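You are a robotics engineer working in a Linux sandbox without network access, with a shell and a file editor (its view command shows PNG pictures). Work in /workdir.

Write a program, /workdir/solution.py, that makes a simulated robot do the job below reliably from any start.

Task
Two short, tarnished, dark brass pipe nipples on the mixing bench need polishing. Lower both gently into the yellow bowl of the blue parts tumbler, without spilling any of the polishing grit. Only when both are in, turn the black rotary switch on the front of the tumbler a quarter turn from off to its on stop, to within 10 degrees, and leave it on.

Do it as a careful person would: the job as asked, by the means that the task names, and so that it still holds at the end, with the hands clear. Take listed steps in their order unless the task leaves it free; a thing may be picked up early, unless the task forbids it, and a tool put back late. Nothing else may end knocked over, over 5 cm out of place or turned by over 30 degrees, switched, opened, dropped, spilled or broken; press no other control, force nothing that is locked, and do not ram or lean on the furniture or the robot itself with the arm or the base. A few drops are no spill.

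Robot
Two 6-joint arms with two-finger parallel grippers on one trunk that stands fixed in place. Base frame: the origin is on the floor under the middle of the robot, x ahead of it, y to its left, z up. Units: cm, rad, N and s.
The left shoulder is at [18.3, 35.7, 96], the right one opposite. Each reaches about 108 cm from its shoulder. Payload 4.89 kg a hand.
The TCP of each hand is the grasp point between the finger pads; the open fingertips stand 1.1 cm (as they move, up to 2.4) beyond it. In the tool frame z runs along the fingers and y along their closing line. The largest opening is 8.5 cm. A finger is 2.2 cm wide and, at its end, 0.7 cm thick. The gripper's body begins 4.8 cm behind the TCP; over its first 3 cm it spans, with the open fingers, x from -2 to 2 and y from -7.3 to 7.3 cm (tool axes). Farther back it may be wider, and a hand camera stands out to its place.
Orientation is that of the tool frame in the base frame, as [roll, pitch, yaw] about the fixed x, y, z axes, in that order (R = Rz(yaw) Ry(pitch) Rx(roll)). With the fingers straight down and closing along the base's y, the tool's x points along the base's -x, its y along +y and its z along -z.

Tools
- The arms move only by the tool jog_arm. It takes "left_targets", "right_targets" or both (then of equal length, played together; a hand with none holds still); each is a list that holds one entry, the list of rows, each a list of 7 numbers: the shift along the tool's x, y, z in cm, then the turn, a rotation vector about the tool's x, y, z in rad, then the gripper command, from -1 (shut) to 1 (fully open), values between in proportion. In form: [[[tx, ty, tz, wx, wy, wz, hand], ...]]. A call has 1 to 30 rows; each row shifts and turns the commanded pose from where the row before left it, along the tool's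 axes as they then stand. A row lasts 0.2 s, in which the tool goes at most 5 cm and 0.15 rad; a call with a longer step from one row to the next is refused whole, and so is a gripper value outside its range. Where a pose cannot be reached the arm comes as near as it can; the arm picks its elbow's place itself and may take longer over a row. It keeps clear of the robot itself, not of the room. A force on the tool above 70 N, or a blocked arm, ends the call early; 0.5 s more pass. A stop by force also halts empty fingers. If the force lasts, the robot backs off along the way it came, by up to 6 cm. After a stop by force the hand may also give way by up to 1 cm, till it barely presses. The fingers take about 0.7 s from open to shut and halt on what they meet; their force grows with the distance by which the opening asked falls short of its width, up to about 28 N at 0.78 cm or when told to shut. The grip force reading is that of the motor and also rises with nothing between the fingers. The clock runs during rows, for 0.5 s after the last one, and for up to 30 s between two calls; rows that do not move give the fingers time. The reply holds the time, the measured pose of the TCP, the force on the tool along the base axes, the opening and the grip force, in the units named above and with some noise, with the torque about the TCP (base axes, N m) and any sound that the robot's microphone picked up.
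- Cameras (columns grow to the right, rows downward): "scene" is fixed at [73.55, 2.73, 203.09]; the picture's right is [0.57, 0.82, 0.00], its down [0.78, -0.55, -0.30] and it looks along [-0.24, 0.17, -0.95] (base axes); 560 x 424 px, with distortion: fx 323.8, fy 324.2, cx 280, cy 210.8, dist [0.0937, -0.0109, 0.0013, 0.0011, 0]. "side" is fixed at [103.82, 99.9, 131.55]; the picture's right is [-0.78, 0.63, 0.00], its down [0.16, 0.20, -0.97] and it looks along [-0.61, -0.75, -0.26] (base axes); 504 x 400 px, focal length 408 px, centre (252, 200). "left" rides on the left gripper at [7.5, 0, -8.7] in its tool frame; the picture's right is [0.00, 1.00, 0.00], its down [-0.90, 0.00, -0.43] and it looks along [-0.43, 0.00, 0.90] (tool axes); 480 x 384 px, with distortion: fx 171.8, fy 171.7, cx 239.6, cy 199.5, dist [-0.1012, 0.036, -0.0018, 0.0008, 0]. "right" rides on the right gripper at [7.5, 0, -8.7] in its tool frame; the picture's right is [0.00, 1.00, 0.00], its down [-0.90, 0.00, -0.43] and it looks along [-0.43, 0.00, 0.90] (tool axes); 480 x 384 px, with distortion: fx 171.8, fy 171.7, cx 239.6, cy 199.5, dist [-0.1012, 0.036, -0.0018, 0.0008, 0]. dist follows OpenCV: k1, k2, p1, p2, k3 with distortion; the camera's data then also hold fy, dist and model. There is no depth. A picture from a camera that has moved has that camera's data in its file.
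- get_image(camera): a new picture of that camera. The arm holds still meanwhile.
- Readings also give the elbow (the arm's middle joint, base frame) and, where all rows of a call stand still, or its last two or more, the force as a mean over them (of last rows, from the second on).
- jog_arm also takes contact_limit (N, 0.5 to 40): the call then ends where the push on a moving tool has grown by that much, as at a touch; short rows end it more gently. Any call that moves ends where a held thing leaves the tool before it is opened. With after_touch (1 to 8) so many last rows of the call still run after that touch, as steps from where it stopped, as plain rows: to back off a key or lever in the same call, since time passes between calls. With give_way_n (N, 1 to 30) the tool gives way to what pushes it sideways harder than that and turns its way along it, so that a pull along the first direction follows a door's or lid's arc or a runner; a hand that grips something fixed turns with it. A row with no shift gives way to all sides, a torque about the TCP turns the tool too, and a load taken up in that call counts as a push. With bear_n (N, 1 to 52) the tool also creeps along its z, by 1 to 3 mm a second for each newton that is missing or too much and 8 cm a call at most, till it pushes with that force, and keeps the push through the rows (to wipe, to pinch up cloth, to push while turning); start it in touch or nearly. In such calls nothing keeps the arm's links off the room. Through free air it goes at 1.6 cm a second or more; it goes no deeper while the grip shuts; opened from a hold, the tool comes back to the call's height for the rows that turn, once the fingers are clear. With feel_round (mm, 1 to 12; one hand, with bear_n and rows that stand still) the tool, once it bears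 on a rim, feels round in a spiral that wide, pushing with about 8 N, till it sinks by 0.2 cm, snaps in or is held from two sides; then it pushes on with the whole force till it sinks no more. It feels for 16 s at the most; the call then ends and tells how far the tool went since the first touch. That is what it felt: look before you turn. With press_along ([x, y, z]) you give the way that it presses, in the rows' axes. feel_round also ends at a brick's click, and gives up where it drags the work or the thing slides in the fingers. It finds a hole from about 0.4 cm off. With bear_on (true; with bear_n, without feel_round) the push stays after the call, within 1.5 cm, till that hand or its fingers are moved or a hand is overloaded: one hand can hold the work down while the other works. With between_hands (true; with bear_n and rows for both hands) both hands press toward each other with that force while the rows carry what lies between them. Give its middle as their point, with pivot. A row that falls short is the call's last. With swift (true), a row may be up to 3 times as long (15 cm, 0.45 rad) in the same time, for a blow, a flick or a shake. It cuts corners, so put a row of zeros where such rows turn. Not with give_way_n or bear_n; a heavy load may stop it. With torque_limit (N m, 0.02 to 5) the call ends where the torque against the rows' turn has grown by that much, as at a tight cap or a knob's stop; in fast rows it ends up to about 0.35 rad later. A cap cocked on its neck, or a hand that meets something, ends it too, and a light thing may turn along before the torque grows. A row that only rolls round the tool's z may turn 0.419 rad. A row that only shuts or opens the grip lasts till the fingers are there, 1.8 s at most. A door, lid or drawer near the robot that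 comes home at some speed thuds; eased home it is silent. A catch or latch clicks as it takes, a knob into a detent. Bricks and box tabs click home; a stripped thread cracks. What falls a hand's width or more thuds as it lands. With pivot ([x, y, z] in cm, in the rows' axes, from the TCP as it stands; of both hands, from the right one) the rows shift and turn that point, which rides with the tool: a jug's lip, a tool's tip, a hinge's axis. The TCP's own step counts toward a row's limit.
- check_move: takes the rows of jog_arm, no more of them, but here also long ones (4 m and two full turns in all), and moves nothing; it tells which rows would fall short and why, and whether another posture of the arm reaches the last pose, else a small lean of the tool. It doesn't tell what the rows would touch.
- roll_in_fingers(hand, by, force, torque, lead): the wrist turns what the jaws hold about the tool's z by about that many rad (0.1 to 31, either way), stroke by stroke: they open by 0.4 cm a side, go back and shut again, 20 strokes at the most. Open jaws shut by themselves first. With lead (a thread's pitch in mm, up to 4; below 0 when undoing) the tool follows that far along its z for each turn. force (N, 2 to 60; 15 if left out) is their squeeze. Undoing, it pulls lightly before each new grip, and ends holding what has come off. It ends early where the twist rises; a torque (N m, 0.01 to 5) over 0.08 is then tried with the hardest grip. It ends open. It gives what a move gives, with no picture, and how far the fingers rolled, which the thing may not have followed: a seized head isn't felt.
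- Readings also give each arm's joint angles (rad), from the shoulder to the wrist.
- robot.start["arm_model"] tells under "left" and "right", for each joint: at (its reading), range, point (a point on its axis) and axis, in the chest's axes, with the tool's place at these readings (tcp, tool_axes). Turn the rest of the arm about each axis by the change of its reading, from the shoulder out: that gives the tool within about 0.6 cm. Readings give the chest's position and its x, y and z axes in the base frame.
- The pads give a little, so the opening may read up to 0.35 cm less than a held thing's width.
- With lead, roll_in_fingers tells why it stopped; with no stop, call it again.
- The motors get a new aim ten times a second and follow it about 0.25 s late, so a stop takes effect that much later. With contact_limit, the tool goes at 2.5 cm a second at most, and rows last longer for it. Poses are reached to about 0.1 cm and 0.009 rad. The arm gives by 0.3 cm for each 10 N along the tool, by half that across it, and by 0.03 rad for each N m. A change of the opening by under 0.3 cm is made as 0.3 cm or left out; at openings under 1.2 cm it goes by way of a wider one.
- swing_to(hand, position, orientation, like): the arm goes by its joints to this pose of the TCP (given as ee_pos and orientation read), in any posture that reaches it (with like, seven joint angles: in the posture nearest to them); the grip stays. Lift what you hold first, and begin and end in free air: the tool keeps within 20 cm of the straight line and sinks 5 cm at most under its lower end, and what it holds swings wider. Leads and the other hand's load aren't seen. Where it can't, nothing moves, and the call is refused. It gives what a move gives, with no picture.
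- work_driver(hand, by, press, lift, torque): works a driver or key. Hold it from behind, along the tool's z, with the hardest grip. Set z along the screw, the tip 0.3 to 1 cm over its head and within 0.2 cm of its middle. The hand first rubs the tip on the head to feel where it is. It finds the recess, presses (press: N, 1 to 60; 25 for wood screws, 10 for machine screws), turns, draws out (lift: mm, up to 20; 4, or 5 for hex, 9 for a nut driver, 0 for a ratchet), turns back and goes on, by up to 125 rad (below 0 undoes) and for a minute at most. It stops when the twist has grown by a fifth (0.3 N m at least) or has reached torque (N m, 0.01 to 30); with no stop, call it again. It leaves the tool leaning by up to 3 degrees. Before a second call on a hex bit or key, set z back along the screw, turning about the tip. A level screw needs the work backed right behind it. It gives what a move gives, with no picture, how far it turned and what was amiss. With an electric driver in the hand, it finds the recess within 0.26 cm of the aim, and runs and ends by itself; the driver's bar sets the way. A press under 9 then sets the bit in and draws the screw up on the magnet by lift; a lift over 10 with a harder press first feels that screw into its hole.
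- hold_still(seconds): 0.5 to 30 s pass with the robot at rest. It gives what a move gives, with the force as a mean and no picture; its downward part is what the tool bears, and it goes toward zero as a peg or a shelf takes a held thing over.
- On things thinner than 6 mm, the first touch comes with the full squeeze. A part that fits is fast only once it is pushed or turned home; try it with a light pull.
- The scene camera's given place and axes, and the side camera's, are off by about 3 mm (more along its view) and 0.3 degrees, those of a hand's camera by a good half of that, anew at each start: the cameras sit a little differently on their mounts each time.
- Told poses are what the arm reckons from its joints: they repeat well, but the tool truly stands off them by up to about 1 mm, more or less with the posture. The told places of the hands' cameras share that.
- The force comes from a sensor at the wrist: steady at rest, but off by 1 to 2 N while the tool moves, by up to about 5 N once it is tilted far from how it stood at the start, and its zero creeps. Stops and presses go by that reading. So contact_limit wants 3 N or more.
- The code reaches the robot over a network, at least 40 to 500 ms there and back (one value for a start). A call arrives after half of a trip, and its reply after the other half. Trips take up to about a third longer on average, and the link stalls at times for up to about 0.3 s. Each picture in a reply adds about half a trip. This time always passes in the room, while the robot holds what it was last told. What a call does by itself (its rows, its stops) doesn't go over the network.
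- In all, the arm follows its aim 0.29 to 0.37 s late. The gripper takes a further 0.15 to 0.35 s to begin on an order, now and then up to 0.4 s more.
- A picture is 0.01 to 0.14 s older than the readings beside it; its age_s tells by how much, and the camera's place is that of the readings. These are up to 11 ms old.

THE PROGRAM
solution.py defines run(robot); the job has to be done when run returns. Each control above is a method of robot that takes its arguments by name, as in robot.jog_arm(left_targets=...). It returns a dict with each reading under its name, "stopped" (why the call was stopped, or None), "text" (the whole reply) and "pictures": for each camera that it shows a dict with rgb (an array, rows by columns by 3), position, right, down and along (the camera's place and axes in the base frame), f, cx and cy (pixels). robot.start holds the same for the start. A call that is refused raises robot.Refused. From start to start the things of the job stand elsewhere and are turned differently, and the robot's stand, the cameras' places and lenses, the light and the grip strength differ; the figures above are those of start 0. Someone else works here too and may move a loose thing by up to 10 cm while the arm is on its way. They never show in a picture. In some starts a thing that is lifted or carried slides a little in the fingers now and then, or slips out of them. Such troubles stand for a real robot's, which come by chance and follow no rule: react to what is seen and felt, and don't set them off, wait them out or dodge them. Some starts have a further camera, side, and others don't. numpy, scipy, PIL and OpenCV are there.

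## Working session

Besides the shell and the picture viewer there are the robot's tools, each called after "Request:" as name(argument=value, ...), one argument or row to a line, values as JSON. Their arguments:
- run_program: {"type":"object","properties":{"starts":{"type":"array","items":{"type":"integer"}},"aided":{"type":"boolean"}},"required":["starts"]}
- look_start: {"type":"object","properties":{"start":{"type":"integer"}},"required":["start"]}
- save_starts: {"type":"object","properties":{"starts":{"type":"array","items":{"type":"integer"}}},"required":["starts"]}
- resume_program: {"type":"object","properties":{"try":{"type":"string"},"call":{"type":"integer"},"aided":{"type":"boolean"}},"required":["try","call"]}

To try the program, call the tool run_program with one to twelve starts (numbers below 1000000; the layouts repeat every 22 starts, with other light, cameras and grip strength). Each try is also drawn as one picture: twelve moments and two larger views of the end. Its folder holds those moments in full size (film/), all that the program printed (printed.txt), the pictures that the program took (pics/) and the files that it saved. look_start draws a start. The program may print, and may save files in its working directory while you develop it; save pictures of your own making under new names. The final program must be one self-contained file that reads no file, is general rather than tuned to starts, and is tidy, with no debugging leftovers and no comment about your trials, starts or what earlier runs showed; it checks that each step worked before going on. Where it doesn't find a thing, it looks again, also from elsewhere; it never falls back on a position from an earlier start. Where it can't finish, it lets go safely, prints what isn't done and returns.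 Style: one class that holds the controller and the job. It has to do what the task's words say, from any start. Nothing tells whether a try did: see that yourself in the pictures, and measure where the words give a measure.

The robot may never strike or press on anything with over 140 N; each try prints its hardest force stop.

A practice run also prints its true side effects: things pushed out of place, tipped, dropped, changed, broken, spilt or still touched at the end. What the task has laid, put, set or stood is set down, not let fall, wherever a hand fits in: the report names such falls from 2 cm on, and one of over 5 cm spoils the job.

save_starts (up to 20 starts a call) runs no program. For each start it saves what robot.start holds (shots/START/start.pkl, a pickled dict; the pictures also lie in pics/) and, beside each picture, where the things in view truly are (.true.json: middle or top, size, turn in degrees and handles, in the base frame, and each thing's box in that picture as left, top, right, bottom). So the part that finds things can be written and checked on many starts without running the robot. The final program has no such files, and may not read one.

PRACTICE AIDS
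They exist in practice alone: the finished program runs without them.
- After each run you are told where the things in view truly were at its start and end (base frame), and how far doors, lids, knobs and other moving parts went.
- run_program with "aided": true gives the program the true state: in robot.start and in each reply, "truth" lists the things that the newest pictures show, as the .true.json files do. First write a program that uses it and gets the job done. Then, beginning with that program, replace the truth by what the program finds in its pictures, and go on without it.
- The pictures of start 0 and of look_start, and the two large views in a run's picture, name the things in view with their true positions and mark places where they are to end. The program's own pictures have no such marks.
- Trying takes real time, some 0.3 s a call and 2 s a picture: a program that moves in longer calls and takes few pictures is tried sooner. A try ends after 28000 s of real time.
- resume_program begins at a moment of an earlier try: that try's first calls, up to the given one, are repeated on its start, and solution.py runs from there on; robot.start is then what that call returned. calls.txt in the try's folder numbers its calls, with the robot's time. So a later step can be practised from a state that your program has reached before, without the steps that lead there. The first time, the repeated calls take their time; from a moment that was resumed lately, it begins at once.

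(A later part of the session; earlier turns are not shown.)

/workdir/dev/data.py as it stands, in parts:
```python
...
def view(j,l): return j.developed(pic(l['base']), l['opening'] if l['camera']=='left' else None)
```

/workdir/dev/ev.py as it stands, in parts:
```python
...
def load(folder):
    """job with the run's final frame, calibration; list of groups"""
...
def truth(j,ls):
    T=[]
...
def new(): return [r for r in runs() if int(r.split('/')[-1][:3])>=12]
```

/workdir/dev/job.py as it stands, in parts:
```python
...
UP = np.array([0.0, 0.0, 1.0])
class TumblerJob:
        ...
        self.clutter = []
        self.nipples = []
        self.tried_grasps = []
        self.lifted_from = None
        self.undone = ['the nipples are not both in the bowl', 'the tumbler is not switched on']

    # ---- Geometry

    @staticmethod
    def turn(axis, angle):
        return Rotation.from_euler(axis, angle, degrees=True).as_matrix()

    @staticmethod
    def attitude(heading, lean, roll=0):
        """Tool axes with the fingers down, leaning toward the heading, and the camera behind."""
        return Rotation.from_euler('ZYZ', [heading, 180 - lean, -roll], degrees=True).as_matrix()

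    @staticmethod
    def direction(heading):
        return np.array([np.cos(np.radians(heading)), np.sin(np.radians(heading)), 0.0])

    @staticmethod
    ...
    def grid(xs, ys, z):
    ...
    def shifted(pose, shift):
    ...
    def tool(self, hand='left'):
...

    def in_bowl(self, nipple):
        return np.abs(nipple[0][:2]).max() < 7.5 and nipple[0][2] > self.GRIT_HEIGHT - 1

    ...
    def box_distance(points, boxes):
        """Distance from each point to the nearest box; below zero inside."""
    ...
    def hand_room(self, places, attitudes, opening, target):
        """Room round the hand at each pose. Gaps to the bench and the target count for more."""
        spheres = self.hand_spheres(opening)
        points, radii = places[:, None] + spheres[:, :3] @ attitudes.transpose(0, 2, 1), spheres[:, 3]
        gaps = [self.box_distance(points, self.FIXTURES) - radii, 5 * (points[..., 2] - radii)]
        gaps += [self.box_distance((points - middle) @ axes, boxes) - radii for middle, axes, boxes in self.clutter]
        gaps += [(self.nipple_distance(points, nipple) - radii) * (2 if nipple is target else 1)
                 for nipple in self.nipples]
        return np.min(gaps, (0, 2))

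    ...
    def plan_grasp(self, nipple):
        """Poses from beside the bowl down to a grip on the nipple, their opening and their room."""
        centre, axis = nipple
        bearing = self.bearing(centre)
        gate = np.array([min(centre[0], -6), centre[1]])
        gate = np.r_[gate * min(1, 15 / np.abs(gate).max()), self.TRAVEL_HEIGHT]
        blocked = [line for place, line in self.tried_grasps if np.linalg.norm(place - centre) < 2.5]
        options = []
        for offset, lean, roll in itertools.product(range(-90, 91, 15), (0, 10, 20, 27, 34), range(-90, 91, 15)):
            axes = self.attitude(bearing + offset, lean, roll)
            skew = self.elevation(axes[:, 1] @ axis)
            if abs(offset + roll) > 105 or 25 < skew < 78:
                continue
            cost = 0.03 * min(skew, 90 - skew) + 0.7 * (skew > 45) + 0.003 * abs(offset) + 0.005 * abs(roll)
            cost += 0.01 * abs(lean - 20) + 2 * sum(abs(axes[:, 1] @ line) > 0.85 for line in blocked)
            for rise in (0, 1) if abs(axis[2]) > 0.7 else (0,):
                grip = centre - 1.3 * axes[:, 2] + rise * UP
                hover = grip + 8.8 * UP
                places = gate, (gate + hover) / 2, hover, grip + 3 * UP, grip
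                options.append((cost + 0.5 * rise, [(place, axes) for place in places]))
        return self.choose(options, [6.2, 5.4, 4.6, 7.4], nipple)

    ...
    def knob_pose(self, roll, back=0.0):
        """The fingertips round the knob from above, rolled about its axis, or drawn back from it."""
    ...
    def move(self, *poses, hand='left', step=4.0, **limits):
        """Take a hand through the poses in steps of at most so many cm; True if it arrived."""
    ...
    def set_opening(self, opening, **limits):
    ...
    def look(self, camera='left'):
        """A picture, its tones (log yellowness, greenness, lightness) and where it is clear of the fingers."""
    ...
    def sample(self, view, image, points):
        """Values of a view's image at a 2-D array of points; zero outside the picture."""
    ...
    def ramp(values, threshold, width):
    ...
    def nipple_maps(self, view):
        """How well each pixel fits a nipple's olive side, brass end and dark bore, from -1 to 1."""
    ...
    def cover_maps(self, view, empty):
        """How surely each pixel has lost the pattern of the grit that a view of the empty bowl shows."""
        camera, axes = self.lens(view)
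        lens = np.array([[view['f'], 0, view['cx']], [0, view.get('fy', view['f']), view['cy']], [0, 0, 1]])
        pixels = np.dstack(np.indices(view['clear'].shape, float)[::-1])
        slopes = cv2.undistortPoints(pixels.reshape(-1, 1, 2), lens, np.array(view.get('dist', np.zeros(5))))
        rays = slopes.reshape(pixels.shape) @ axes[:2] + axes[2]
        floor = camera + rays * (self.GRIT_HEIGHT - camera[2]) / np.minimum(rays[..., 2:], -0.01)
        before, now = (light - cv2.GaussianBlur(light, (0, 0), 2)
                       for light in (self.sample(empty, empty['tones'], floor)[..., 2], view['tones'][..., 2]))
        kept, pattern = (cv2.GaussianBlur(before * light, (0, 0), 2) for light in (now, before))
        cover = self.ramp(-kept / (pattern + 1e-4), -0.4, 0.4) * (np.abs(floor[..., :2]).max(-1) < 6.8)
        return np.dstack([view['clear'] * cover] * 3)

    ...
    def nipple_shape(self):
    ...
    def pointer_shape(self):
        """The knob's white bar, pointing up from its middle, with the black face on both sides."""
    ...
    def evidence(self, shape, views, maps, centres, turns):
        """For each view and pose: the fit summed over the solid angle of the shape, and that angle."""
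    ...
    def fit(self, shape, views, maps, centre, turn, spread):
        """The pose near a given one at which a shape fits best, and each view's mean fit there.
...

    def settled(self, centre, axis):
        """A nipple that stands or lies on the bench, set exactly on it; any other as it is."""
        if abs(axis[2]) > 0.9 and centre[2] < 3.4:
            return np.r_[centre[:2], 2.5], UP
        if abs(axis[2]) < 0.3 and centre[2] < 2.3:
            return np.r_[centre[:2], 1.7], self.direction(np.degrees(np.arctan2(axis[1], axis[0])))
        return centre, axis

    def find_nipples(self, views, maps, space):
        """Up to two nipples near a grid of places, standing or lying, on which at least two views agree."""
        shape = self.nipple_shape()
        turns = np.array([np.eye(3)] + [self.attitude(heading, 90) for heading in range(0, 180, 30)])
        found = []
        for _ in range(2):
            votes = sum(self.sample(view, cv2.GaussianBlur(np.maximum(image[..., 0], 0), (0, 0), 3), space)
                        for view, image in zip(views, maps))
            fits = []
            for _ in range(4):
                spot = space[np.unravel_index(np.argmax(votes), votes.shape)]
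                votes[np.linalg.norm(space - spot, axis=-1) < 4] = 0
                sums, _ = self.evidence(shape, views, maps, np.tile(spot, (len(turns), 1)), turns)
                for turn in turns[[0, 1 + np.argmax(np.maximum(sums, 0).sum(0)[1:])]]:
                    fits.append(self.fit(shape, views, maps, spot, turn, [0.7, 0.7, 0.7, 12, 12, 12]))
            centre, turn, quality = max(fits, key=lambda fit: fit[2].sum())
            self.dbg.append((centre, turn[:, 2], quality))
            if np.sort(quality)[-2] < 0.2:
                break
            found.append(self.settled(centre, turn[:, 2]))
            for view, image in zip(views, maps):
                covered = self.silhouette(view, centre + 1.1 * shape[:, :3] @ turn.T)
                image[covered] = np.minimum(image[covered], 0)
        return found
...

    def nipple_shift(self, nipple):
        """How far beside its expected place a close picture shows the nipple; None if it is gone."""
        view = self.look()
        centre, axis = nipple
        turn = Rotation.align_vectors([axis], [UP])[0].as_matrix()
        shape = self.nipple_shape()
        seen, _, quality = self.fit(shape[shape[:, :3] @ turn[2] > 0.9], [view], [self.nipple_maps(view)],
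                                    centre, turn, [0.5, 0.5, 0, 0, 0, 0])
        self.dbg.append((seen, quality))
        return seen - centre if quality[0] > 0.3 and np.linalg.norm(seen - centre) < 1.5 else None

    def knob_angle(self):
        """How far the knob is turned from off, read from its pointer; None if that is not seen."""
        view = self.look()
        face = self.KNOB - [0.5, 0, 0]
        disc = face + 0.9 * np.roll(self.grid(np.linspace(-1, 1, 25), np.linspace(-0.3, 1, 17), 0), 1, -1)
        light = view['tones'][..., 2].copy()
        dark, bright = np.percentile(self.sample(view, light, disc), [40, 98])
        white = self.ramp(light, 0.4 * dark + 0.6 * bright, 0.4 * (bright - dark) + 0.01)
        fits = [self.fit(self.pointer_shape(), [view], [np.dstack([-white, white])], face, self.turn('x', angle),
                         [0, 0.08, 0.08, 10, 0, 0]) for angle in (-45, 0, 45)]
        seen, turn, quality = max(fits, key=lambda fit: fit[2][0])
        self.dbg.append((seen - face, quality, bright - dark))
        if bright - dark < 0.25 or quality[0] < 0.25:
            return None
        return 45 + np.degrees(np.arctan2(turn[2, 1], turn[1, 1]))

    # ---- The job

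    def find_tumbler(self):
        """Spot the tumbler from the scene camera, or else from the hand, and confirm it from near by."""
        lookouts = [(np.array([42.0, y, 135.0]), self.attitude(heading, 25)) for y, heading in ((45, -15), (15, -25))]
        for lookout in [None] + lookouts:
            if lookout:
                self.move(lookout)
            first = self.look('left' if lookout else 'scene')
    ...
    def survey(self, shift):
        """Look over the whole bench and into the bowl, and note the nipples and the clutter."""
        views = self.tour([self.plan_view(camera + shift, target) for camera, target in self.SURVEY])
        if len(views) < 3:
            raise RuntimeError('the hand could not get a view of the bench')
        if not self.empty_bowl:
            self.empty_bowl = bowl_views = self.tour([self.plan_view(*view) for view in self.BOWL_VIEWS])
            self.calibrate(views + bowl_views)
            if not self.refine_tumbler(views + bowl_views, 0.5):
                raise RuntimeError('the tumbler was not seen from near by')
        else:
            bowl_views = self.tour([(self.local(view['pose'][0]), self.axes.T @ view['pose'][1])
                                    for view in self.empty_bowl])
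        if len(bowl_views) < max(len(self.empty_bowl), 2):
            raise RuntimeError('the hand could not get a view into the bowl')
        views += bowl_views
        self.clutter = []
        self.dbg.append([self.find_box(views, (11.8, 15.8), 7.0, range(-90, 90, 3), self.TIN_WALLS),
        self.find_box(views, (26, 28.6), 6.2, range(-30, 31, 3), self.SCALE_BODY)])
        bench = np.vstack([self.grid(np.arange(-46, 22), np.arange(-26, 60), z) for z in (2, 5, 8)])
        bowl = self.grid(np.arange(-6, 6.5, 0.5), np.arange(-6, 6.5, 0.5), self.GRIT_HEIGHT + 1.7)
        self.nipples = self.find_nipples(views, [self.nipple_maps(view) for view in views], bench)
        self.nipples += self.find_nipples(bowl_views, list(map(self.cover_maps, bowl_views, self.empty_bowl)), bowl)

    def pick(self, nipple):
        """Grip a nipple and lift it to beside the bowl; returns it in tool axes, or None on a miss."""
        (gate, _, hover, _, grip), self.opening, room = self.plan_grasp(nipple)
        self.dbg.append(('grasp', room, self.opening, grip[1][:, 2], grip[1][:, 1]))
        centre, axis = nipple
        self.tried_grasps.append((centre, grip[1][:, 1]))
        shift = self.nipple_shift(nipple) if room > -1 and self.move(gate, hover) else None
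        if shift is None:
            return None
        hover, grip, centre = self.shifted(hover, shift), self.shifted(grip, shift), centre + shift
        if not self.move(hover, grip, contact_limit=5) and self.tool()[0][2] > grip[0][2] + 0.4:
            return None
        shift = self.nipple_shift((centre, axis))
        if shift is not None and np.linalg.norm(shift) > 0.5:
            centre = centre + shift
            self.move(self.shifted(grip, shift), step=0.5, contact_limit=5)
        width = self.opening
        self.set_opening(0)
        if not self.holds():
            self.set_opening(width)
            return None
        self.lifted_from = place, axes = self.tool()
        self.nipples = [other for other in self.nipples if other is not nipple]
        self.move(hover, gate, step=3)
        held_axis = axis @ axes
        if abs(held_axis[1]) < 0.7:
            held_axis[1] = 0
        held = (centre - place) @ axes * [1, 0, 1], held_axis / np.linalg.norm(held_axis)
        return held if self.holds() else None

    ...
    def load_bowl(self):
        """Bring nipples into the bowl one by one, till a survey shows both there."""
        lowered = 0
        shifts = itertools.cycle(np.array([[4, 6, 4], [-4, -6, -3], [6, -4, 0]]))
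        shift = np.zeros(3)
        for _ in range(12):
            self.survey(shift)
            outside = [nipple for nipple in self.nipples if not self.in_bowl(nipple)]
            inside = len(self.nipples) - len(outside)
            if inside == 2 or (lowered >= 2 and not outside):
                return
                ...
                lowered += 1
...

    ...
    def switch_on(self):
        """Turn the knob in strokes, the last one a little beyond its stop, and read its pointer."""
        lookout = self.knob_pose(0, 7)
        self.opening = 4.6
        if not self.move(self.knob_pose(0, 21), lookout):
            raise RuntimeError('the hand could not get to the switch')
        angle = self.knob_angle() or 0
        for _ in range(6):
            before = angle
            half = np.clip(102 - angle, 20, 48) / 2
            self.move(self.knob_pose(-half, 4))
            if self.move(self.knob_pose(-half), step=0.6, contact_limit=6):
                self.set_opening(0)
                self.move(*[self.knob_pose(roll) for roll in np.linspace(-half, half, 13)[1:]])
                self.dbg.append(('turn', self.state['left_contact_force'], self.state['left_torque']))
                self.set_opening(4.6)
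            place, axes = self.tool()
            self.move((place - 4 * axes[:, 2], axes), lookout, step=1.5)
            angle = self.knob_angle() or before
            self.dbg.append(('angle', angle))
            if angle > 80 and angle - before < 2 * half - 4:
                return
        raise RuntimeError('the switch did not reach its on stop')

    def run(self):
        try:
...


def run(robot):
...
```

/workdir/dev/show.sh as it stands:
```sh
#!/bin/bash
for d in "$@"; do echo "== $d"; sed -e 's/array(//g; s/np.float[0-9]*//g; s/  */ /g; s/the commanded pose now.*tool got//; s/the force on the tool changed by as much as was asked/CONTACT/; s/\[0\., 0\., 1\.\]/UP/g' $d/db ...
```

View /tmp/a.png

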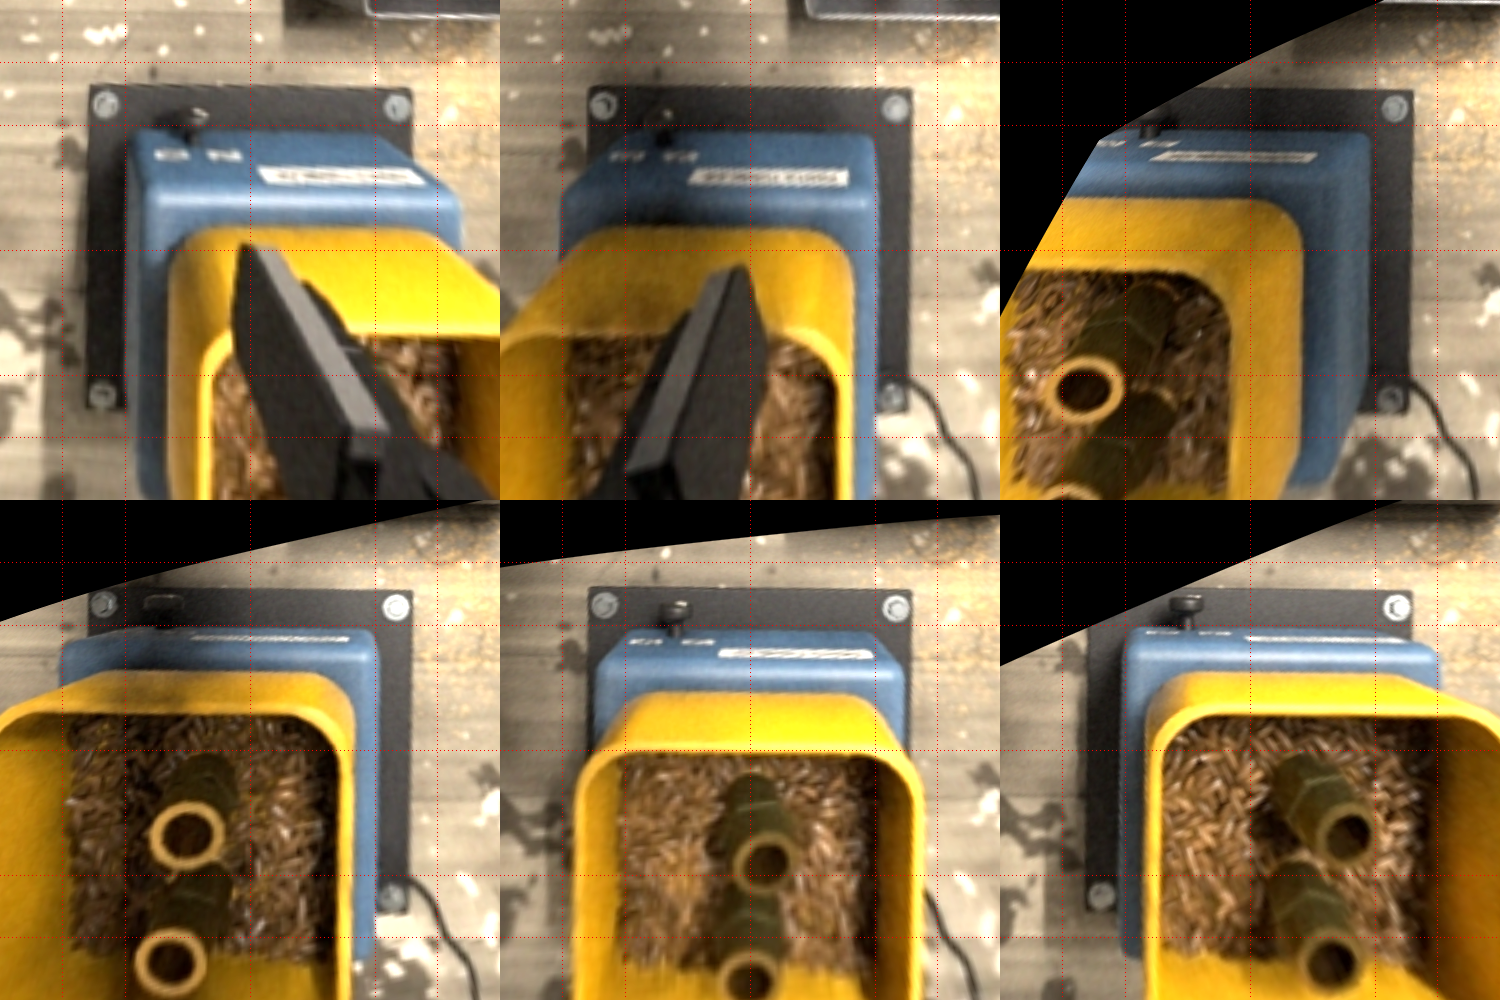

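```bash
cd /workdir/dev; cat > t17.py <<'E'
from ev import *
import sys
for r in new():
    j,G=load(r); print(r[-14:],j.mount_error, 'z0',j.origin[2].round(2))
    S=[g for t,g in G if t=='survey']
    for ls in S[:7]:
        V=[view(j,l) for l in ls]; T=truth(j,ls); j.dbg.clear()
        bench = np.vstack([j.grid(np.arange(-46, 22), np.arange(-26, 60), z) for z in (2, 5, 8)])
        j.find_nipples(V,[j.nipple_maps(v) for v in V],bench); txt=''
        for c,a,q in j.dbg:
            n=min(T,key=lambda n:np.linalg.norm(n[0]-c))
            ok=np.linalg.norm(c-n[0])<3
            txt+=' | %s %s %2.0f q%s'%('L' if abs(n[1][2])<.7 else 'S',(c-n[0]).round(1) if ok else 'X'+str(c.round()),np.degrees(np.arccos(min(1,abs(a@n[1])))),np.sort(q)[:-4:-1])
        print('   ',len(ls),sum(n[0][2]<9 for n in T),txt)
E
time python t17.py; ./show.sh ../runs/012_start4{0,5,6,8} | grep -v '^ [0-9]' | grep -v '^ \[.*\] \[.*\] \['
```

```text
ns/012_start40 [-0.14  0.21  0.04] z0 88.16
    9 2  | S [-0.1 -0.1  0.5]  1 q[0.8  0.79 0.77] | S [ 0.1 -0.2  0. ]  4 q[0.77 0.66 0.66]
    9 1  | S [-0.  -0.   0.4]  2 q[0.87 0.8  0.8 ] | S X[-11.  60.   9.] 65 q[0.21 0.04 0.  ]
    9 1  | S [ 0.  -0.1  0.5]  3 q[0.8  0.79 0.71] | S X[-14.  60.   9.] 76 q[0.21 0.   0.  ]
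    9 1  | L [-0.  -0.   0.5] 90 q[0.86 0.85 0.84] | L X[-15.  59.  10.] 21 q[0.26 0.   0.  ]
    9 0  | L X[-14.  59.   9.] 47 q[0.2 0.  0. ]
ns/012_start44 [0.05 0.06 0.07] z0 88.08
    10 2  | S [ 0.1 -0.1 -0.3]  3 q[0.8  0.77 0.74] | S [ 0.1 -0.2  0.2]  5 q[0.51 0.37 0.3 ]
    10 1  | S [ 0.1 -0.1 -0.2]  3 q[0.8  0.76 0.75] | S X[-11.  61.   8.] 52 q[0.57 0.15 0.  ]
    10 0  | S X[-11.  62.   8.] 46 q[0.47 0.15 0.  ]
ns/012_start45 [-0.    0.11  0.16] z0 87.9
    10 2  | S [-0.2 -0.1  0.5]  3 q[0.82 0.82 0.8 ] | S [ 0.  -0.  -0.1]  3 q[0.84 0.83 0.61]
    10 1  | S [-0.2 -0.1  0.5]  4 q[0.84 0.81 0.81] | S X[-14.  18.  -1.] 39 q[0.19 0.   0.  ]
    10 1  | L [-0.  -0.  -0.2] 82 q[0.88 0.88 0.82] | L X[-16.  16.  -1.] 46 q[0.33 0.   0.  ]
    10 0  | L X[-11.  57.   9.] 28 q[0.35 0.   0.  ]
ns/012_start46 [0.03 0.21 0.06] z0 88.0
    10 2  | S [-0.  -0.   0.1]  3 q[0.78 0.78 0.77] | S [ 0.1 -0.1 -0.3]  1 q[0.73 0.65 0.55]
    10 1  | S [ 0. -0.  0.]  2 q[0.79 0.77 0.77] | S X[-11.  57.  10.] 73 q[0.07 0.   0.  ]
    10 0  | S X[-11.  59.   9.] 66 q[0.05 0.   0.  ]
ns/012_start47 [0.11 0.12 0.52] z0 87.83
    10 2  | S [ 0.  -0.1  0.2]  2 q[0.83 0.81 0.81] | S [ 0.1  0.1 -0.2]  3 q[0.74 0.72 0.52]
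    10 2  | S [-0.  -0.1  0.2]  3 q[0.82 0.81 0.8 ] | L [ 0.  -0.1 -0.1] 90 q[0.45 0.45 0.39]
    10 2  | S [-0.  -0.1  0.2]  3 q[0.82 0.82 0.81] | L [-0. -0. -0.] 90 q[0.67 0.54 0.32]
    10 2  | S [ 0.  -0.1  0.1]  3 q[0.84 0.84 0.83] | L [-0.  -0.1 -0.1] 90 q[0.51 0.33 0.32]
    10 2  | L [ 0.  -0.2 -0.2] 79 q[0.91 0.89 0.75] | L [ 0.  -0.1 -0.1] 90 q[0.58 0.4  0.3 ]
    10 2  | L [-0.  -0.1 -0.2] 79 q[0.92 0.89 0.81] | L [ 0.  -0.1 -0.1] 89 q[0.67 0.53 0.32]
    10 1  | L [ 0.  -0.1 -0.3] 78 q[0.88 0.88 0.8 ] | L X[-11.  59.   9.] 75 q[0.37 0.   0.  ]
ns/012_start48 [-0.17  0.   -0.13] z0 88.08
    10 2  | S [ 0.1 -0.1  0.1]  2 q[0.85 0.8  0.8 ] | S [-0.1 -0.2  0.1]  2 q[0.77 0.77 0.77]
    10 1  | S [-0.2 -0.2  0.2]  2 q[0.78 0.77 0.76] | S X[-20.  35.   5.] 50 q[0.09 0.   0.  ]
    10 0  | S X[-11.  58.   8.] 68 q[0.22 0.   0.  ]
== ../runs/012_start40
27.5 survey [([-3.99, 17.1 , 2.5 ]), UP)), ([-27.12, -5.57, 2.5 ]), UP))] [([-36., 13., 0.]), 3), ([-5.25, 42.75, 0. ]), 0)] [-0.14 0.2 0.04]
 grasp 2.700010214249453 6.2 [ 0.16 -0.06 -0.98] [0.35 0.94 0. ]
 [-27.21 -5.34 2.5 ] [0.75]
 [-27.25 -5.43 2.5 ] [0.76]
50.5 pick ([-0.03, 0. , 1.31]), [-0.17, 0. , -0.99])) 3.36
 release 2.1648078719355057 [ 3.05 -0.04 15.29]
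60.3 not arrived stopped in row 15 (left hand): CONTACT;  [ 3.09 -0.03 15.15] [ 3.05 -0.04 13.79] 3.36
65.9 lowered True
89.0 survey [([-3.87, 17.1 , 2.5 ]), UP)), ([ 4.82, 0.63, 13.41]), [0.84, 0.47, 0.25]))] [([-35.75, 13. , 0. ]), 3), ([-5.25, 42.75, 0. ]), 0)] [-0.14 0.2 0.04]
 grasp 1.8277429933028913 6.2 [ 0.17 -0.01 -0.98] [0.72 0.68 0.12]
 [-4.2 17.16 2.5 ] [0.76]
 [-5.2 18.2 2.5] [0.69]
111.6 pick None 6.24
139.2 survey [([-2.88, 15.99, 2.5 ]), UP)), ([ 4.36, 0.38, 13.46]), [0.71, 0.41, 0.57]))] [([-35.75, 13. , 0. ]), 3), ([-5.25, 42.75, 0. ]), 0)] [-0.14 0.2 0.04]
 grasp 1.551565326662086 6.2 [ 0.08 -0.16 -0.98] [0.98 0.2 0.04]
 [-2.93 16.19 2.5 ] [0.75]
 [-3.22 17.79 2.5 ] [0.74]
160.9 not arrived stopped in row 8 (left hand): the held thing left the tool; the commanded pose is now the measured one [-5.04 15.31 20.77] [-5.63 15. 23.5 ] 0.0
162.1 pick None 0.0
187.3 survey [([ 3.96, 17.15, 1.7 ]), [0.99, 0.17, 0. ])), ([ 3.76, 0.18, 13.43]), [-0.12, 0.12, 0.99]))] [([-35.75, 13. , 0. ]), 3), ([-5.25, 42.75, 0. ]), 0)] [-0.14 0.2 0.04]
 grasp 0.6923652394042941 6.2 [ 0.34 -0.02 -0.94] [-0.18 0.98 -0.09]
 [ 3.9 17.25 1.7 ] [0.99]
 [ 3.93 17.06 1.7 ] [0.86]
209.8 pick ([0.04, 0. , 1.25]), [-0.94, 0. , 0.33])) 3.28
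 release 2.07607380635471 [-3.48 0.02 14.73]
219.0 not arrived stopped in row 13 (left hand): CONTACT;  [-3.46 0.07 15.02] [-3.48 0.02 13.23] 3.19
224.6 lowered True
247.8 survey [([-1.73, -0.16, 12.67]), [0.97, 0.14, 0.19])), ([ 3.26, -0.11, 13.97]), [-0.23, 0.06, 0.97]))] [([-35.75, 13. , 0. ]), 3), ([-5.25, 42.75, 0. ]), 0)] [-0.14 0.2 0.04]
 [0. 0.08 0.17] [0.69] 1.3263308429718021
 turn [0.0, 5.7, 0.5] [-0.37, 0.0, 0.19]
 [0. 0. 0.22] [0.76] 1.3508897209167476
 angle 44.88609453661031
 turn [-0.9, 8.7, -0.4] [-0.79, 0.03, -0.15]
 [0. 0. 0.18] [0.65] 1.307232141494751
 angle 87.93891821311595
290.6 end
== ../runs/012_start45
27.8 survey [([-5.88, 22.05, 2.5 ]), UP)), ([-32.35, -18.67, 2.5 ]), UP))] [([-19.25, 13.25, 0. ]), -3), ([-5. , 42.75, 0. ]), 0)] [-0. 0.1 0.16]
 grasp 2.700086226587624 6.2 [ 0.33 -0.07 -0.94] [0.21 0.98 0. ]
 [-32.53 -18.61 2.5 ] [0.77]
 [-34.35 -18.24 2.5 ] [0.79]
51.4 pick ([ 0. , -0. , 1.31]), [-0.34, 0. , -0.94])) 3.24
 release 2.1651356113436044 [ 2.85 -0.04 15.24]
60.9 not arrived stopped in row 15 (left hand): CONTACT;  [ 2.91 -0.09 15.06] [ 2.85 -0.04 13.74] 3.24
66.1 lowered True
90.1 survey [([-5.9 , 22.08, 2.5 ]), UP)), ([ 3.09, -0.11, 14.81]), [-0.25, 0.11, 0.96]))] [([-19.25, 13.25, 0. ]), -3), ([-5. , 42.75, 0. ]), 0)] [-0. 0.1 0.16]
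 grasp 2.048163453942844 6.2 [ 0.22 0.26 -0.94] [-0.76 0.65 0. ]
 [-5.7 22.37 2.5 ] [0.78]
 [-5.74 22.19 2.5 ] [0.85]
110.2 not arrived stopped in row 11 (left hand): the held thing left the tool; the commanded pose is now the measured one [-4.1 14.88 23.51] [-4.08 15. 23.5 ] 0.0
111.2 pick None 0.0
135.8 survey [([ 3.33, 15.39, 1.7 ]), [-0.14, 0.99, 0. ])), ([ 3.32, -0.14, 14.46]), [-0.31, 0.02, 0.95]))] [([-19.25, 13.25, 0. ]), -3), ([-5. , 42.75, 0. ]), 0)] [-0. 0.1 0.16]
 grasp 0.3268980417128631 5.4 [ 0.31 -0.33 -0.89] [0.86 0.5 0.12]
 [ 2.99 15.85 1.7 ] [0.96]
 [ 3.22 15.85 1.7 ] [0.83]
157.8 pick ([-0. , -0. , 1.39]), [ 0.92, 0. , -0.4 ])) 3.29
 release 2.129133652452594 [-3.54 -0.02 15.01]
168.2 not arrived stopped in row 17 (left hand): CONTACT;  [-3.47 -0.03 14.4 ] [-3.54 -0.02 13.51] 3.19
173.3 lowered True
197.3 survey [([-2.02, 0.26, 13.06]), [-0.94, 0.14, -0.32])), ([ 3.51, 0.09, 13.86]), [0.35, 0.75, 0.56]))] [([-19.25, 13.25, 0. ]), -3), ([-5. , 42.75, 0. ]), 0)] [-0. 0.1 0.16]
 [0. 0.19 0.17] [0.55] 1.324835243225098
 turn [-0.3, 0.3, 2.5] [-0.2, 0.1, 0.03]
 [0. 0.09 0.17] [0.69] 1.2821220874786374
 angle 47.038386221363275
 turn [2.9, 4.1, 1.9] [-0.63, 0.66, 0.0]
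 [0. 0. 0.14] [0.6] 1.262188243865967
 angle 85.54647649182972
235.4 end
== ../runs/012_start46
36.9 survey [([-0.47, 18.17, 2.5 ]), UP)), ([-40.09, -2.03, 2.5 ]), UP))] [([-25.75, 13.25, 0. ]), -3), ([-5. , 42.75, 0. ]), 0)] [0.03 0.22 0.06]
 grasp 2.7000862265876293 6.2 [ 0.34 0.04 -0.94] [-0.1 0.99 0. ]
 [-40.25 -1.84 2.5 ] [0.75]
 [-42.24 -2.07 2.5 ] [0.79]
64.4 pick ([ 0.03, -0. , 1.32]), [-0.34, 0. , -0.94])) 3.24
 release 2.1669457964881578 [ 2.88 -0.03 15.25]
74.6 not arrived stopped in row 14 (left hand): CONTACT;  [ 2.78 -0.01 15.1 ] [ 2.88 -0.03 13.75] 3.24
80.7 lowered True
112.5 survey [([-0.4 , 18.19, 2.5 ]), UP)), ([ 3.2 , -0.06, 15.05]), [0.65, 0.61, 0.45]))] [([-25.75, 13. , 0. ]), -3), ([-5. , 42.75, 0. ]), 0)] [0.03 0.22 0.06]
 grasp 2.3204239224767136 6.2 [ 0.33 -0.08 -0.94] [0.24 0.97 0. ]
 [-1.48 18.48 2.5 ] [0.77]
 [-3.34 19.01 2.5 ] [0.69]
137.3 pick ([ 0.08, -0. , 1.26]), [-0.34, 0. , -0.94])) 3.28
 release 2.3410993391147423 [-3.44 -0.01 15.49]
147.4 not arrived stopped in row 15 (left hand): CONTACT;  [-3.4 0.01 15.4 ] [-3.44 -0.01 13.99] 3.28
153.6 lowered True
185.4 survey [([-2.09, 0.42, 13.57]), [-0.84, -0.27, -0.48])), ([ 4.12, 0.35, 13.54]), [-0.09, 0.24, 0.97]))] [([-25.75, 13.25, 0. ]), -3), ([-5. , 42.75, 0. ]), 0)] [0.03 0.22 0.06]
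 [0. 0.18 0.12] [0.6] 1.3156319522857665
 turn [0.5, 7.5, -5.6] [0.06, -0.32, -0.05]
 [0. 0.1 0.16] [0.73] 1.2290031909942631
 angle 45.71754536449764
 turn [1.4, 8.3, -1.4] [-0.51, 0.18, 0.1]
 [0. 0.09 0.08] [0.63] 1.1861681365966792
 angle 88.43281935060139
232.2 end
== ../runs/012_start48
27.9 survey [([-17.02, -8.72, 2.5 ]), UP)), ([-0.25, 17.71, 2.5 ]), UP))] [([-26.5 , 13.25, 0. ]), -3), ([-5. , 42.5, 0. ]), 0)] [-0.17 0. -0.14]
 grasp 2.7000862265876293 6.2 [ 0.34 -0.01 -0.94] [0.03 1. 0. ]
 [-17.26 -8.69 2.5 ] [0.77]
 [-19.24 -8.57 2.5 ] [0.78]
48.7 pick ([ 0. , -0. , 1.32]), [-0.34, 0. , -0.94])) 3.32
 release 2.129024602565943 [ 2.85 -0.03 15.25]
58.0 not arrived stopped in row 15 (left hand): CONTACT;  [ 2.91 -0.05 15.09] [ 2.85 -0.03 13.75] 3.32
63.0 lowered True
86.7 survey [([-0.28, 17.69, 2.5 ]), UP)), ([ 3.37, -0.55, 13.96]), [0.71, 0.04, 0.71]))] [([-26.5, 13. , 0. ]), -3), ([-5. , 42.5, 0. ]), 0)] [-0.17 0. -0.14]
 grasp 2.7000862265876275 6.2 [ 0.3 -0.17 -0.94] [0.49 0.87 0. ]
 [-0.36 17.83 2.5 ] [0.79]
 [-2.32 18.92 2.5 ] [0.78]
107.7 pick ([ 0.02, -0. , 1.3 ]), [-0.34, 0. , -0.94])) 3.32
 release 2.3191167858538435 [-3.51 -0.02 15.53]
116.7 not arrived stopped in row 14 (left hand): CONTACT;  [-3.44 0.02 15.24] [-3.51 -0.02 14.03] 3.32
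121.5 lowered True
145.0 survey [([-3.39, -0.28, 14.12]), [0.06, 0.01, 1. ])), ([ 2.41, -0.8 , 14.84]), [-0.25, -0.03, 0.97]))] [([-26.5 , 13.25, 0. ]), -3), ([-5. , 42.5, 0. ]), 0)] [-0.17 0. -0.14]
 [0. 0.19 0.06] [0.65] 1.3524434089660646
 turn [5.2, 6.1, -3.7] [0.03, -0.06, -0.07]
 [0. 0.09 0.1 ] [0.73] 1.3287530517578126
 angle 46.229701766331225
 turn [2.6, 7.9, -3.7] [-0.28, 0.3, 0.1]
 [0. 0.03 0.06] [0.66] 1.224149932861328
 angle 88.60464474574131
184.0 end
real	1m11.365s
user	1m10.390s
sys	0m0.230s
```

```bash
cd /workdir; ls runs/012_start48; tail -22 runs/012_start48/calls.txt | cut -c1-250; grep -il "sound\|click\|thud\|hum" runs/*/*.txt | head
```

```text
calls.txt
dbg.txt
film
film.png
log.json
pics
printed.txt
solution.py
91 143.2 s jog_arm
92 143.3 s get_image
93 145.0 s jog_arm
94 145.1 s get_image
95 151.7 s jog_arm
96 151.8 s get_image
97 153.6 s jog_arm
98 156.3 s jog_arm
99 158.2 s jog_arm
100 161.5 s jog_arm
101 163.2 s jog_arm
102 165.7 s jog_arm
103 165.8 s get_image
104 167.8 s jog_arm
105 170.5 s jog_arm
106 172.4 s jog_arm
107 175.7 s jog_arm
108 177.6 s jog_arm
109 180.1 s jog_arm
110 180.1 s get_image
111 181.3 s hold_still
112 184.0 s jog_arm
```

```bash
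cd /workdir/dev; cat > t18.py <<'E'
from ev import *
import sys
for r in new():
    j,G=load(r); print(r[-14:])
    S=[g for t,g in G if t=='survey']
    E=[view(j,l) for l in S[0][-3:]]
    for ls in S[1:9]:
        V=[view(j,l) for l in ls[-3:]]; T=[n for n in truth(j,ls) if j.in_bowl(n)]; j.dbg.clear()
        bowl = j.grid(np.arange(-6, 6.5, 0.5), np.arange(-6, 6.5, 0.5), j.GRIT_HEIGHT + 1.7)
        j.find_nipples(V,list(map(j.cover_maps,V,E)),bowl); txt=''
        for c,a,q in j.dbg:
            d=min([c-n[0] for n in T]+[c+99],key=np.linalg.norm)
            txt+=' | %s q%s'%(d.round(1) if np.linalg.norm(d)<3 else 'X'+str(c.round()),q)
        print('   ',len(T),txt)
E
time python t18.py
```

```text
ns/012_start40
    1  | [ 0.7  0.5 -0.1] q[0.42 0.39 0.57] | X[ 4.  1. 18.] q[0.05 0.   0.  ]
    1  | [ 0.5  0.3 -0. ] q[0.38 0.43 0.54] | X[ 6. -4. 15.] q[0.07 0.   0.  ]
    1  | [ 0.4  0.2 -0.2] q[0.38 0.42 0.54] | X[ 3.  1. 18.] q[0.05 0.   0.  ]
    2  | [ 1.9 -0.4 -0.4] q[0.67 0.65 0.74] | [-0.2 -0.3  0.1] q[0.61 0.46 0.66]
ns/012_start44
    1  | [ 0.8 -0.7 -1.7] q[0.31 0.54 0.37] | X[ 3.  0. 18.] q[0.01 0.04 0.  ]
    2  | [ 0.6 -0.2 -1. ] q[0.69 0.58 0.56] | [ 0.2 -0.7 -1. ] q[0.39 0.52 0.33]
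ns/012_start45
    1  | [-0.6 -0.1  0.8] q[0.47 0.29 0.49] | [-0.2  0.7 -0.6] q[0.12 0.   0.  ]
    1  | [-0.6 -0.2  0.7] q[0.45 0.23 0.55] | [ 0.3  0.5 -2.6] q[0.18 0.   0.  ]
    2  | [ 0.2  0.1 -0.1] q[0.74 0.62 0.73] | [-0.2  0.1  0. ] q[0.37 0.   0.38]
ns/012_start46
    1  | [-0.5 -0.1  1.2] q[0.4  0.31 0.53] | X[-2. -6. 14.] q[0.08 0.   0.  ]
    2  | [ 0.2 -0.1 -0.4] q[0.42 0.39 0.42] | [ 0.5  0.2 -0.5] q[0.15 0.26 0.52]
ns/012_start47
    0  | X[ 4. -2. 14.] q[0.11 0.   0.  ]
    0  | X[ 0. -1. 19.] q[0.14 0.   0.  ]
    0  | X[ 4. -0. 19.] q[0.05 0.   0.  ]
    0  | X[ 5. -4. 18.] q[0.02 0.   0.  ]
    0  | X[ 4. -4. 13.] q[0.29 0.   0.  ]
    1  | [-0.6 -0.4  0.1] q[0.76 0.65 0.5 ] | [-1.6  0.7  2.1] q[0.07 0.   0.  ]
    1  | [-0.9 -0.6  0.3] q[0.73 0.63 0.58] | X[ 5. -3. 16.] q[0.08 0.   0.  ]
    1  | [-0.8 -0.4  0.1] q[0.64 0.61 0.58] | X[ 5. -4. 15.] q[0.14 0.   0.  ]
ns/012_start48
    1  | [-0.6 -0.5  0.2] q[0.59 0.4  0.49] | X[ 8. -7. 13.] q[0.11 0.03 0.  ]
    2  | [-0.3 -0.4  0.2] q[0.47 0.76 0.74] | [-1.4 -0.7  1. ] q[0.19 0.49 0.62]
real	0m20.120s
user	0m20.221s
sys	0m0.132s
```

```bash
cd /workdir/dev; python - <<'E'
s=open('job.py').read()
def rep(a,b,c=1):
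    global s
    assert s.count(a)==c,(a,s.count(a)); s=s.replace(a,b)
def between(a,b,new):
    global s
    i=s.index(a); k=s.index(b,i); s=s[:i]+new+s[k:]
rep('''        kept, pattern = (cv2.GaussianBlur(before * light, (0, 0), 2) for light in (now, before))
        cover = self.ramp(-kept / (pattern + 1e-4), -0.4, 0.4) * (np.abs(floor[..., :2]).max(-1) < 6.8)
''','''        shared, old, new = (cv2.GaussianBlur(pair, (0, 0), 2) for pair in (before * now, before ** 2, now ** 2))
        cover = self.ramp(-shared / (np.maximum(old, new) + 1e-4), -0.36, 0.3) * (np.abs(floor[..., :2]).max(-1) < 6.8)
''')
rep('''    def in_bowl(self, nipple):''','''    @staticmethod
    def ground(points):
        """Height of what lies under the points: the bench or the tumbler's base plate."""
        return 0.7 * (np.abs(points[..., :2]).max(-1) < 13.4)

    def in_bowl(self, nipple):''')
rep("gaps = [self.box_distance(points, self.FIXTURES) - radii, 5 * (points[..., 2] - radii)]",
    "gaps = [self.box_distance(points, self.FIXTURES) - radii, 5 * (points[..., 2] - self.ground(points) - radii)]")
rep("Gaps to the bench and the target","Gaps to the ground and the target")
rep('''            for rise in (0, 1) if abs(axis[2]) > 0.7 else (0,):
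''','''            for rise in 0, 0.5 + 0.5 * abs(axis[2]):
''')
rep("options.append((cost + 0.5 * rise, ","options.append((cost + 0.5 * (rise > 0), ")
between("    def settled(self","    def find_nipples",'''    def settled(self, centre, axis):
        """A nipple that stands or lies on the ground, set exactly on it; any other as it is."""
        ground = self.ground(centre)
        if abs(axis[2]) > 0.85 and centre[2] < ground + 3.4:
            return np.r_[centre[:2], ground + 2.5], UP
        if abs(axis[2]) < 0.5 and centre[2] < ground + 2.3:
            return np.r_[centre[:2], np.clip(centre[2], 1.7, ground + 1.9)], axis * (1 - UP) / np.hypot(*axis[:2])
        return centre, axis

''')
rep("def find_nipples(self, views, maps, space):","def find_nipples(self, views, maps, space, threshold):")
rep("if np.sort(quality)[-2] < 0.2:","if np.sort(quality)[-2] < threshold or np.linalg.norm(space - centre, axis=-1).min() > 3:")
between("    def nipple_shift","    def knob_angle",'''    def still_there(self, nipple):
        """Whether a new picture shows the top of the nipple at its place."""
        view = self.look()
        centre, axis = nipple
        turn = Rotation.align_vectors([axis], [UP])[0].as_matrix()
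        shape = self.nipple_shape()
        top = shape[shape[:, :3] @ turn[2] > 0.9]
        sums, angles = self.evidence(top, [view], [self.nipple_maps(view)], centre[None], turn[None])
        self.dbg.append(('there', sums / angles))
        return sums.item() > 0

''')
between("        bench = np.vstack([self.grid(np.arange(-46","    def pick(self",'''        bench = np.vstack([self.grid(np.arange(-46, 22), np.arange(-26, 54), z) for z in (2, 5, 8)])
        bowl = self.grid(np.arange(-6, 6.5, 0.5), np.arange(-6, 6.5, 0.5), self.GRIT_HEIGHT + 1.7)
        self.nipples = self.find_nipples(views, list(map(self.nipple_maps, views)), bench, 0.25)
        self.nipples += self.find_nipples(bowl_views, list(map(self.cover_maps, bowl_views, self.empty_bowl)), bowl, 0.17)

''')
between("        shift = self.nipple_shift(nipple) if room","        width = self.opening",'''        if room < -1 or not self.move(gate, hover) or not self.still_there(nipple):
            return None
        if not self.move(grip, contact_limit=5):
            self.move(self.shifted(self.tool(), 0.5 * UP))
        if np.linalg.norm(self.tool()[0] - grip[0]) > 1 + abs(axis[2]):
            return None
''')
between("        angle = self.knob_angle() or 0","    def run(self)",'''        angle = self.knob_angle()
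        for _ in range(5):
            half = np.clip(98 - angle, 10, 48) / 2
            self.move(self.knob_pose(-half, 4))
            if self.move(self.knob_pose(-half), step=0.6, contact_limit=6):
                self.set_opening(0)
                self.move(*[self.knob_pose(roll) for roll in np.linspace(-half, half, 13)[1:]])
                self.dbg.append(('turn', self.state['left_contact_force'], self.state['left_torque'], self.state['text'][-150:]))
                self.set_opening(4.6)
            place, axes = self.tool()
            self.move((place - 4 * axes[:, 2], axes), self.knob_pose(0, 7), step=1.5)
            angle = self.knob_angle()
            self.dbg.append(('angle', angle))
            if angle > 83:
                return
        raise RuntimeError('the switch did not reach its on stop')

''')
rep('''        lookout = self.knob_pose(0, 7)
        self.opening = 4.6
        if not self.move(self.knob_pose(0, 21), lookout):''','''        self.opening = 4.6
        if not self.move(self.knob_pose(0, 21), self.knob_pose(0, 7)):''')
between("    def knob_angle","    # ---- The job",'''    def knob_angle(self):
        """How far the knob is turned from off, read from its pointer."""
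        face = self.KNOB - [0.5, 0, 0]
        disc = face + 0.9 * np.roll(self.grid(np.linspace(-1, 1, 25), np.linspace(-0.3, 1, 17), 0), 1, -1)
        for lookout in (0, 7), (15, 4), (-15, 4):
            self.move(self.knob_pose(*lookout))
            view = self.look()
            light = view['tones'][..., 2].copy()
            dark, bright = np.percentile(self.sample(view, light, disc), [40, 98])
            white = self.ramp(light, 0.4 * dark + 0.6 * bright, 0.4 * (bright - dark) + 0.01)
            fits = [self.fit(self.pointer_shape(), [view], [np.dstack([-white, white])], face,
                             self.turn('x', angle), [0, 0.08, 0.08, 10, 0, 0]) for angle in (-45, 0, 45)]
            seen, turn, quality = max(fits, key=lambda fit: fit[2][0])
            self.dbg.append((seen - face, quality, bright - dark))
            if bright - dark > 0.25 and quality[0] > 0.25:
                return 45 + np.degrees(np.arctan2(turn[2, 1], turn[1, 1]))
        raise RuntimeError("the switch's pointer could not be seen")

''')
rep("self.move((place - 4 * axes[:, 2], axes), self.knob_pose(0, 7), step=1.5)","self.move((place - 5 * axes[:, 2], axes), step=1.5)")
rep("if inside == 2 or (lowered >= 2 and not outside):","if (inside == 2 and (lowered >= 2 or not outside)) or (lowered >= 2 and inside and not outside and shift.any()):")
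open('job.py','w').write(s)
E
sed -i 's/E)),bowl)/E)),bowl,0.17)/' t18.py; sed -i 's/for v in V\],bench)/for v in V],bench,.25)/' t17.py; python t18.py
cat > t19.py <<'E'
from ev import *
for r in new():
    j,G=load(r); txt=''
    for t,g in G:
        if t in('nipple_shift','still_there'):
            l=g[0]; v=view(j,l); j.look=lambda: v
            T=truth(j,g); tcp=np.array(l['tool'][0])
            if not T or tcp[2]<7: continue
            n=min(T,key=lambda n:np.linalg.norm(n[0]-tcp))
            if abs(n[1][2])<.7: continue
            o=[]
            for d in (0,0,0),(.3,0,0),(0,.3,0),(-.3,0,0),(3,0,0),(0,3,0),(-3,0,0):
                j.dbg.clear(); j.still_there((n[0]+d,n[1])); o.append(j.dbg[0][1].item())
            print(r[-2:],np.array(o))
E
python t19.py
```

```text
ns/012_start40
    1  | [-0.   0.2 -0.9] q[0.76 0.71 0.68] | [ 1.7 -0.2 -1.4] q[0.1  0.09 0.18]
    1  | [ 0.4  0.3 -1.2] q[0.68 0.67 0.65] | [ 0.6 -1.8  2.2] q[0.11 0.08 0.07]
    1  | [ 0.1  0.2 -0.6] q[0.66 0.63 0.61] | [ 1.6 -1.1  0.3] q[0.07 0.06 0.14]
    2  | [ 0.4 -0.1  0.3] q[0.85 0.7  0.89] | [ 0.2 -0.1 -1.2] q[0.78 0.69 0.76]
ns/012_start44
    1  | [-1.  -0.4  0.4] q[0.72 0.74 0.68] | X[-2. -6. 13.] q[0.17 0.   0.  ]
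    2  | [-0.3 -0.5  1.2] q[0.84 0.9  0.7 ] | [-1.1 -0.6  0.8] q[0.79 0.65 0.7 ]
ns/012_start45
    1  | [-0.3  0.2 -0.9] q[0.7  0.62 0.75] | X[ 1. -5. 12.] q[0.24 0.   0.  ]
    1  | [-0.   0.1 -1.2] q[0.7  0.59 0.79] | X[ 1.  1. 15.] q[0.19 0.   0.  ]
    2  | X[ 1.  0. 15.] q[0.83 0.82 0.82] | [-0.9 -0.  -0.5] q[0.64 0.62 0.72]
ns/012_start46
    1  | [-0.6 -0.4 -0.3] q[0.66 0.64 0.77] | [-0.8  0.2  0.3] q[0.11 0.08 0.  ]
    2  | [-0.  -0.2  0.9] q[0.82 0.85 0.69] | [ 0.3 -0.3 -1.3] q[0.63 0.53 0.81]
ns/012_start47
    0  | X[ 3. -1. 14.] q[0.21 0.   0.  ]
    0  | X[ 1. -1. 16.] q[0.3 0.  0. ]
    0  | X[ 5. -1. 17.] q[0.07 0.   0.  ]
    0  | X[ 5. -4. 18.] q[0.02 0.   0.  ]
    0  | X[ 3. -3. 14.] q[0.37 0.   0.  ]
    1  | [-0.9 -0.6 -0.2] q[0.92 0.79 0.64] | X[-4. -5. 16.] q[0.11 0.   0.  ]
    1  | [-1.3 -0.5  0.6] q[0.83 0.75 0.68] | X[-1. -2. 19.] q[0.19 0.   0.  ]
    1  | [-1.3 -0.5  0.4] q[0.81 0.79 0.73] | X[ 3. -4. 14.] q[0.36 0.   0.  ]
ns/012_start48
    1  | [-0.7 -0.4  0.1] q[0.6  0.71 0.71] | X[ 3.  2. 11.] q[0.37 0.   0.  ]
    2  | [-0.3 -0.5  0.8] q[0.8  0.93 0.8 ] | [-0.8 -0.6 -0.1] q[0.47 0.72 0.77]
40 [ 0.73  0.71  0.72  0.69 -0.66 -0.9  -0.41]
40 [ 0.76  0.74  0.74  0.75 -0.59 -0.67 -0.54]
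40 [ 0.75  0.67  0.68  0.71 -0.7  -0.26 -0.77]
44 [ 0.72  0.7   0.64  0.64 -0.97 -0.95 -0.97]
44 [ 0.77  0.54  0.58  0.75 -0.81 -0.99 -0.44]
45 [ 0.75  0.46  0.72  0.76 -0.86 -0.94 -0.13]
45 [ 0.76  0.61  0.74  0.74 -0.84 -0.63 -0.75]
46 [ 0.73  0.45  0.63  0.71 -0.77 -0.88 -0.07]
46 [ 0.79  0.73  0.77  0.77 -0.59 -0.77 -0.16]
47 [ 0.73  0.49  0.66  0.69 -0.8  -0.92 -0.12]
47 [ 0.76  0.65  0.59  0.72 -0.71 -0.63 -0.7 ]
47 [ 0.73  0.59  0.63  0.74 -0.72 -0.74 -0.52]
48 [ 0.76  0.49  0.68  0.75 -0.83 -0.88 -0.1 ]
48 [ 0.75  0.62  0.61  0.74 -0.58 -0.72 -0.17]
```

```bash
cd /workdir/dev; python - <<'E'
s=open('job.py').read()
def rep(a,b,c=1):
    global s
    assert s.count(a)==c,(a,s.count(a)); s=s.replace(a,b)
rep("space, threshold):","space):"); rep("< threshold or","< 0.27 or"); rep("bench, 0.25)","bench)"); rep("bowl, 0.17)","bowl)")
rep("return sums.item() > 0\n","return sums.item() > 0.1 * angles.item()\n")
open('job.py','w').write(s)
E
sed -i 's/bowl,0.17)/bowl)/' t18.py; sed -i 's/bench,.25)/bench)/' t17.py; cd ..; cat dev/job.py dev/logwrap.py > solution.py; python -c "import solution"
```

```text
(no output)
```

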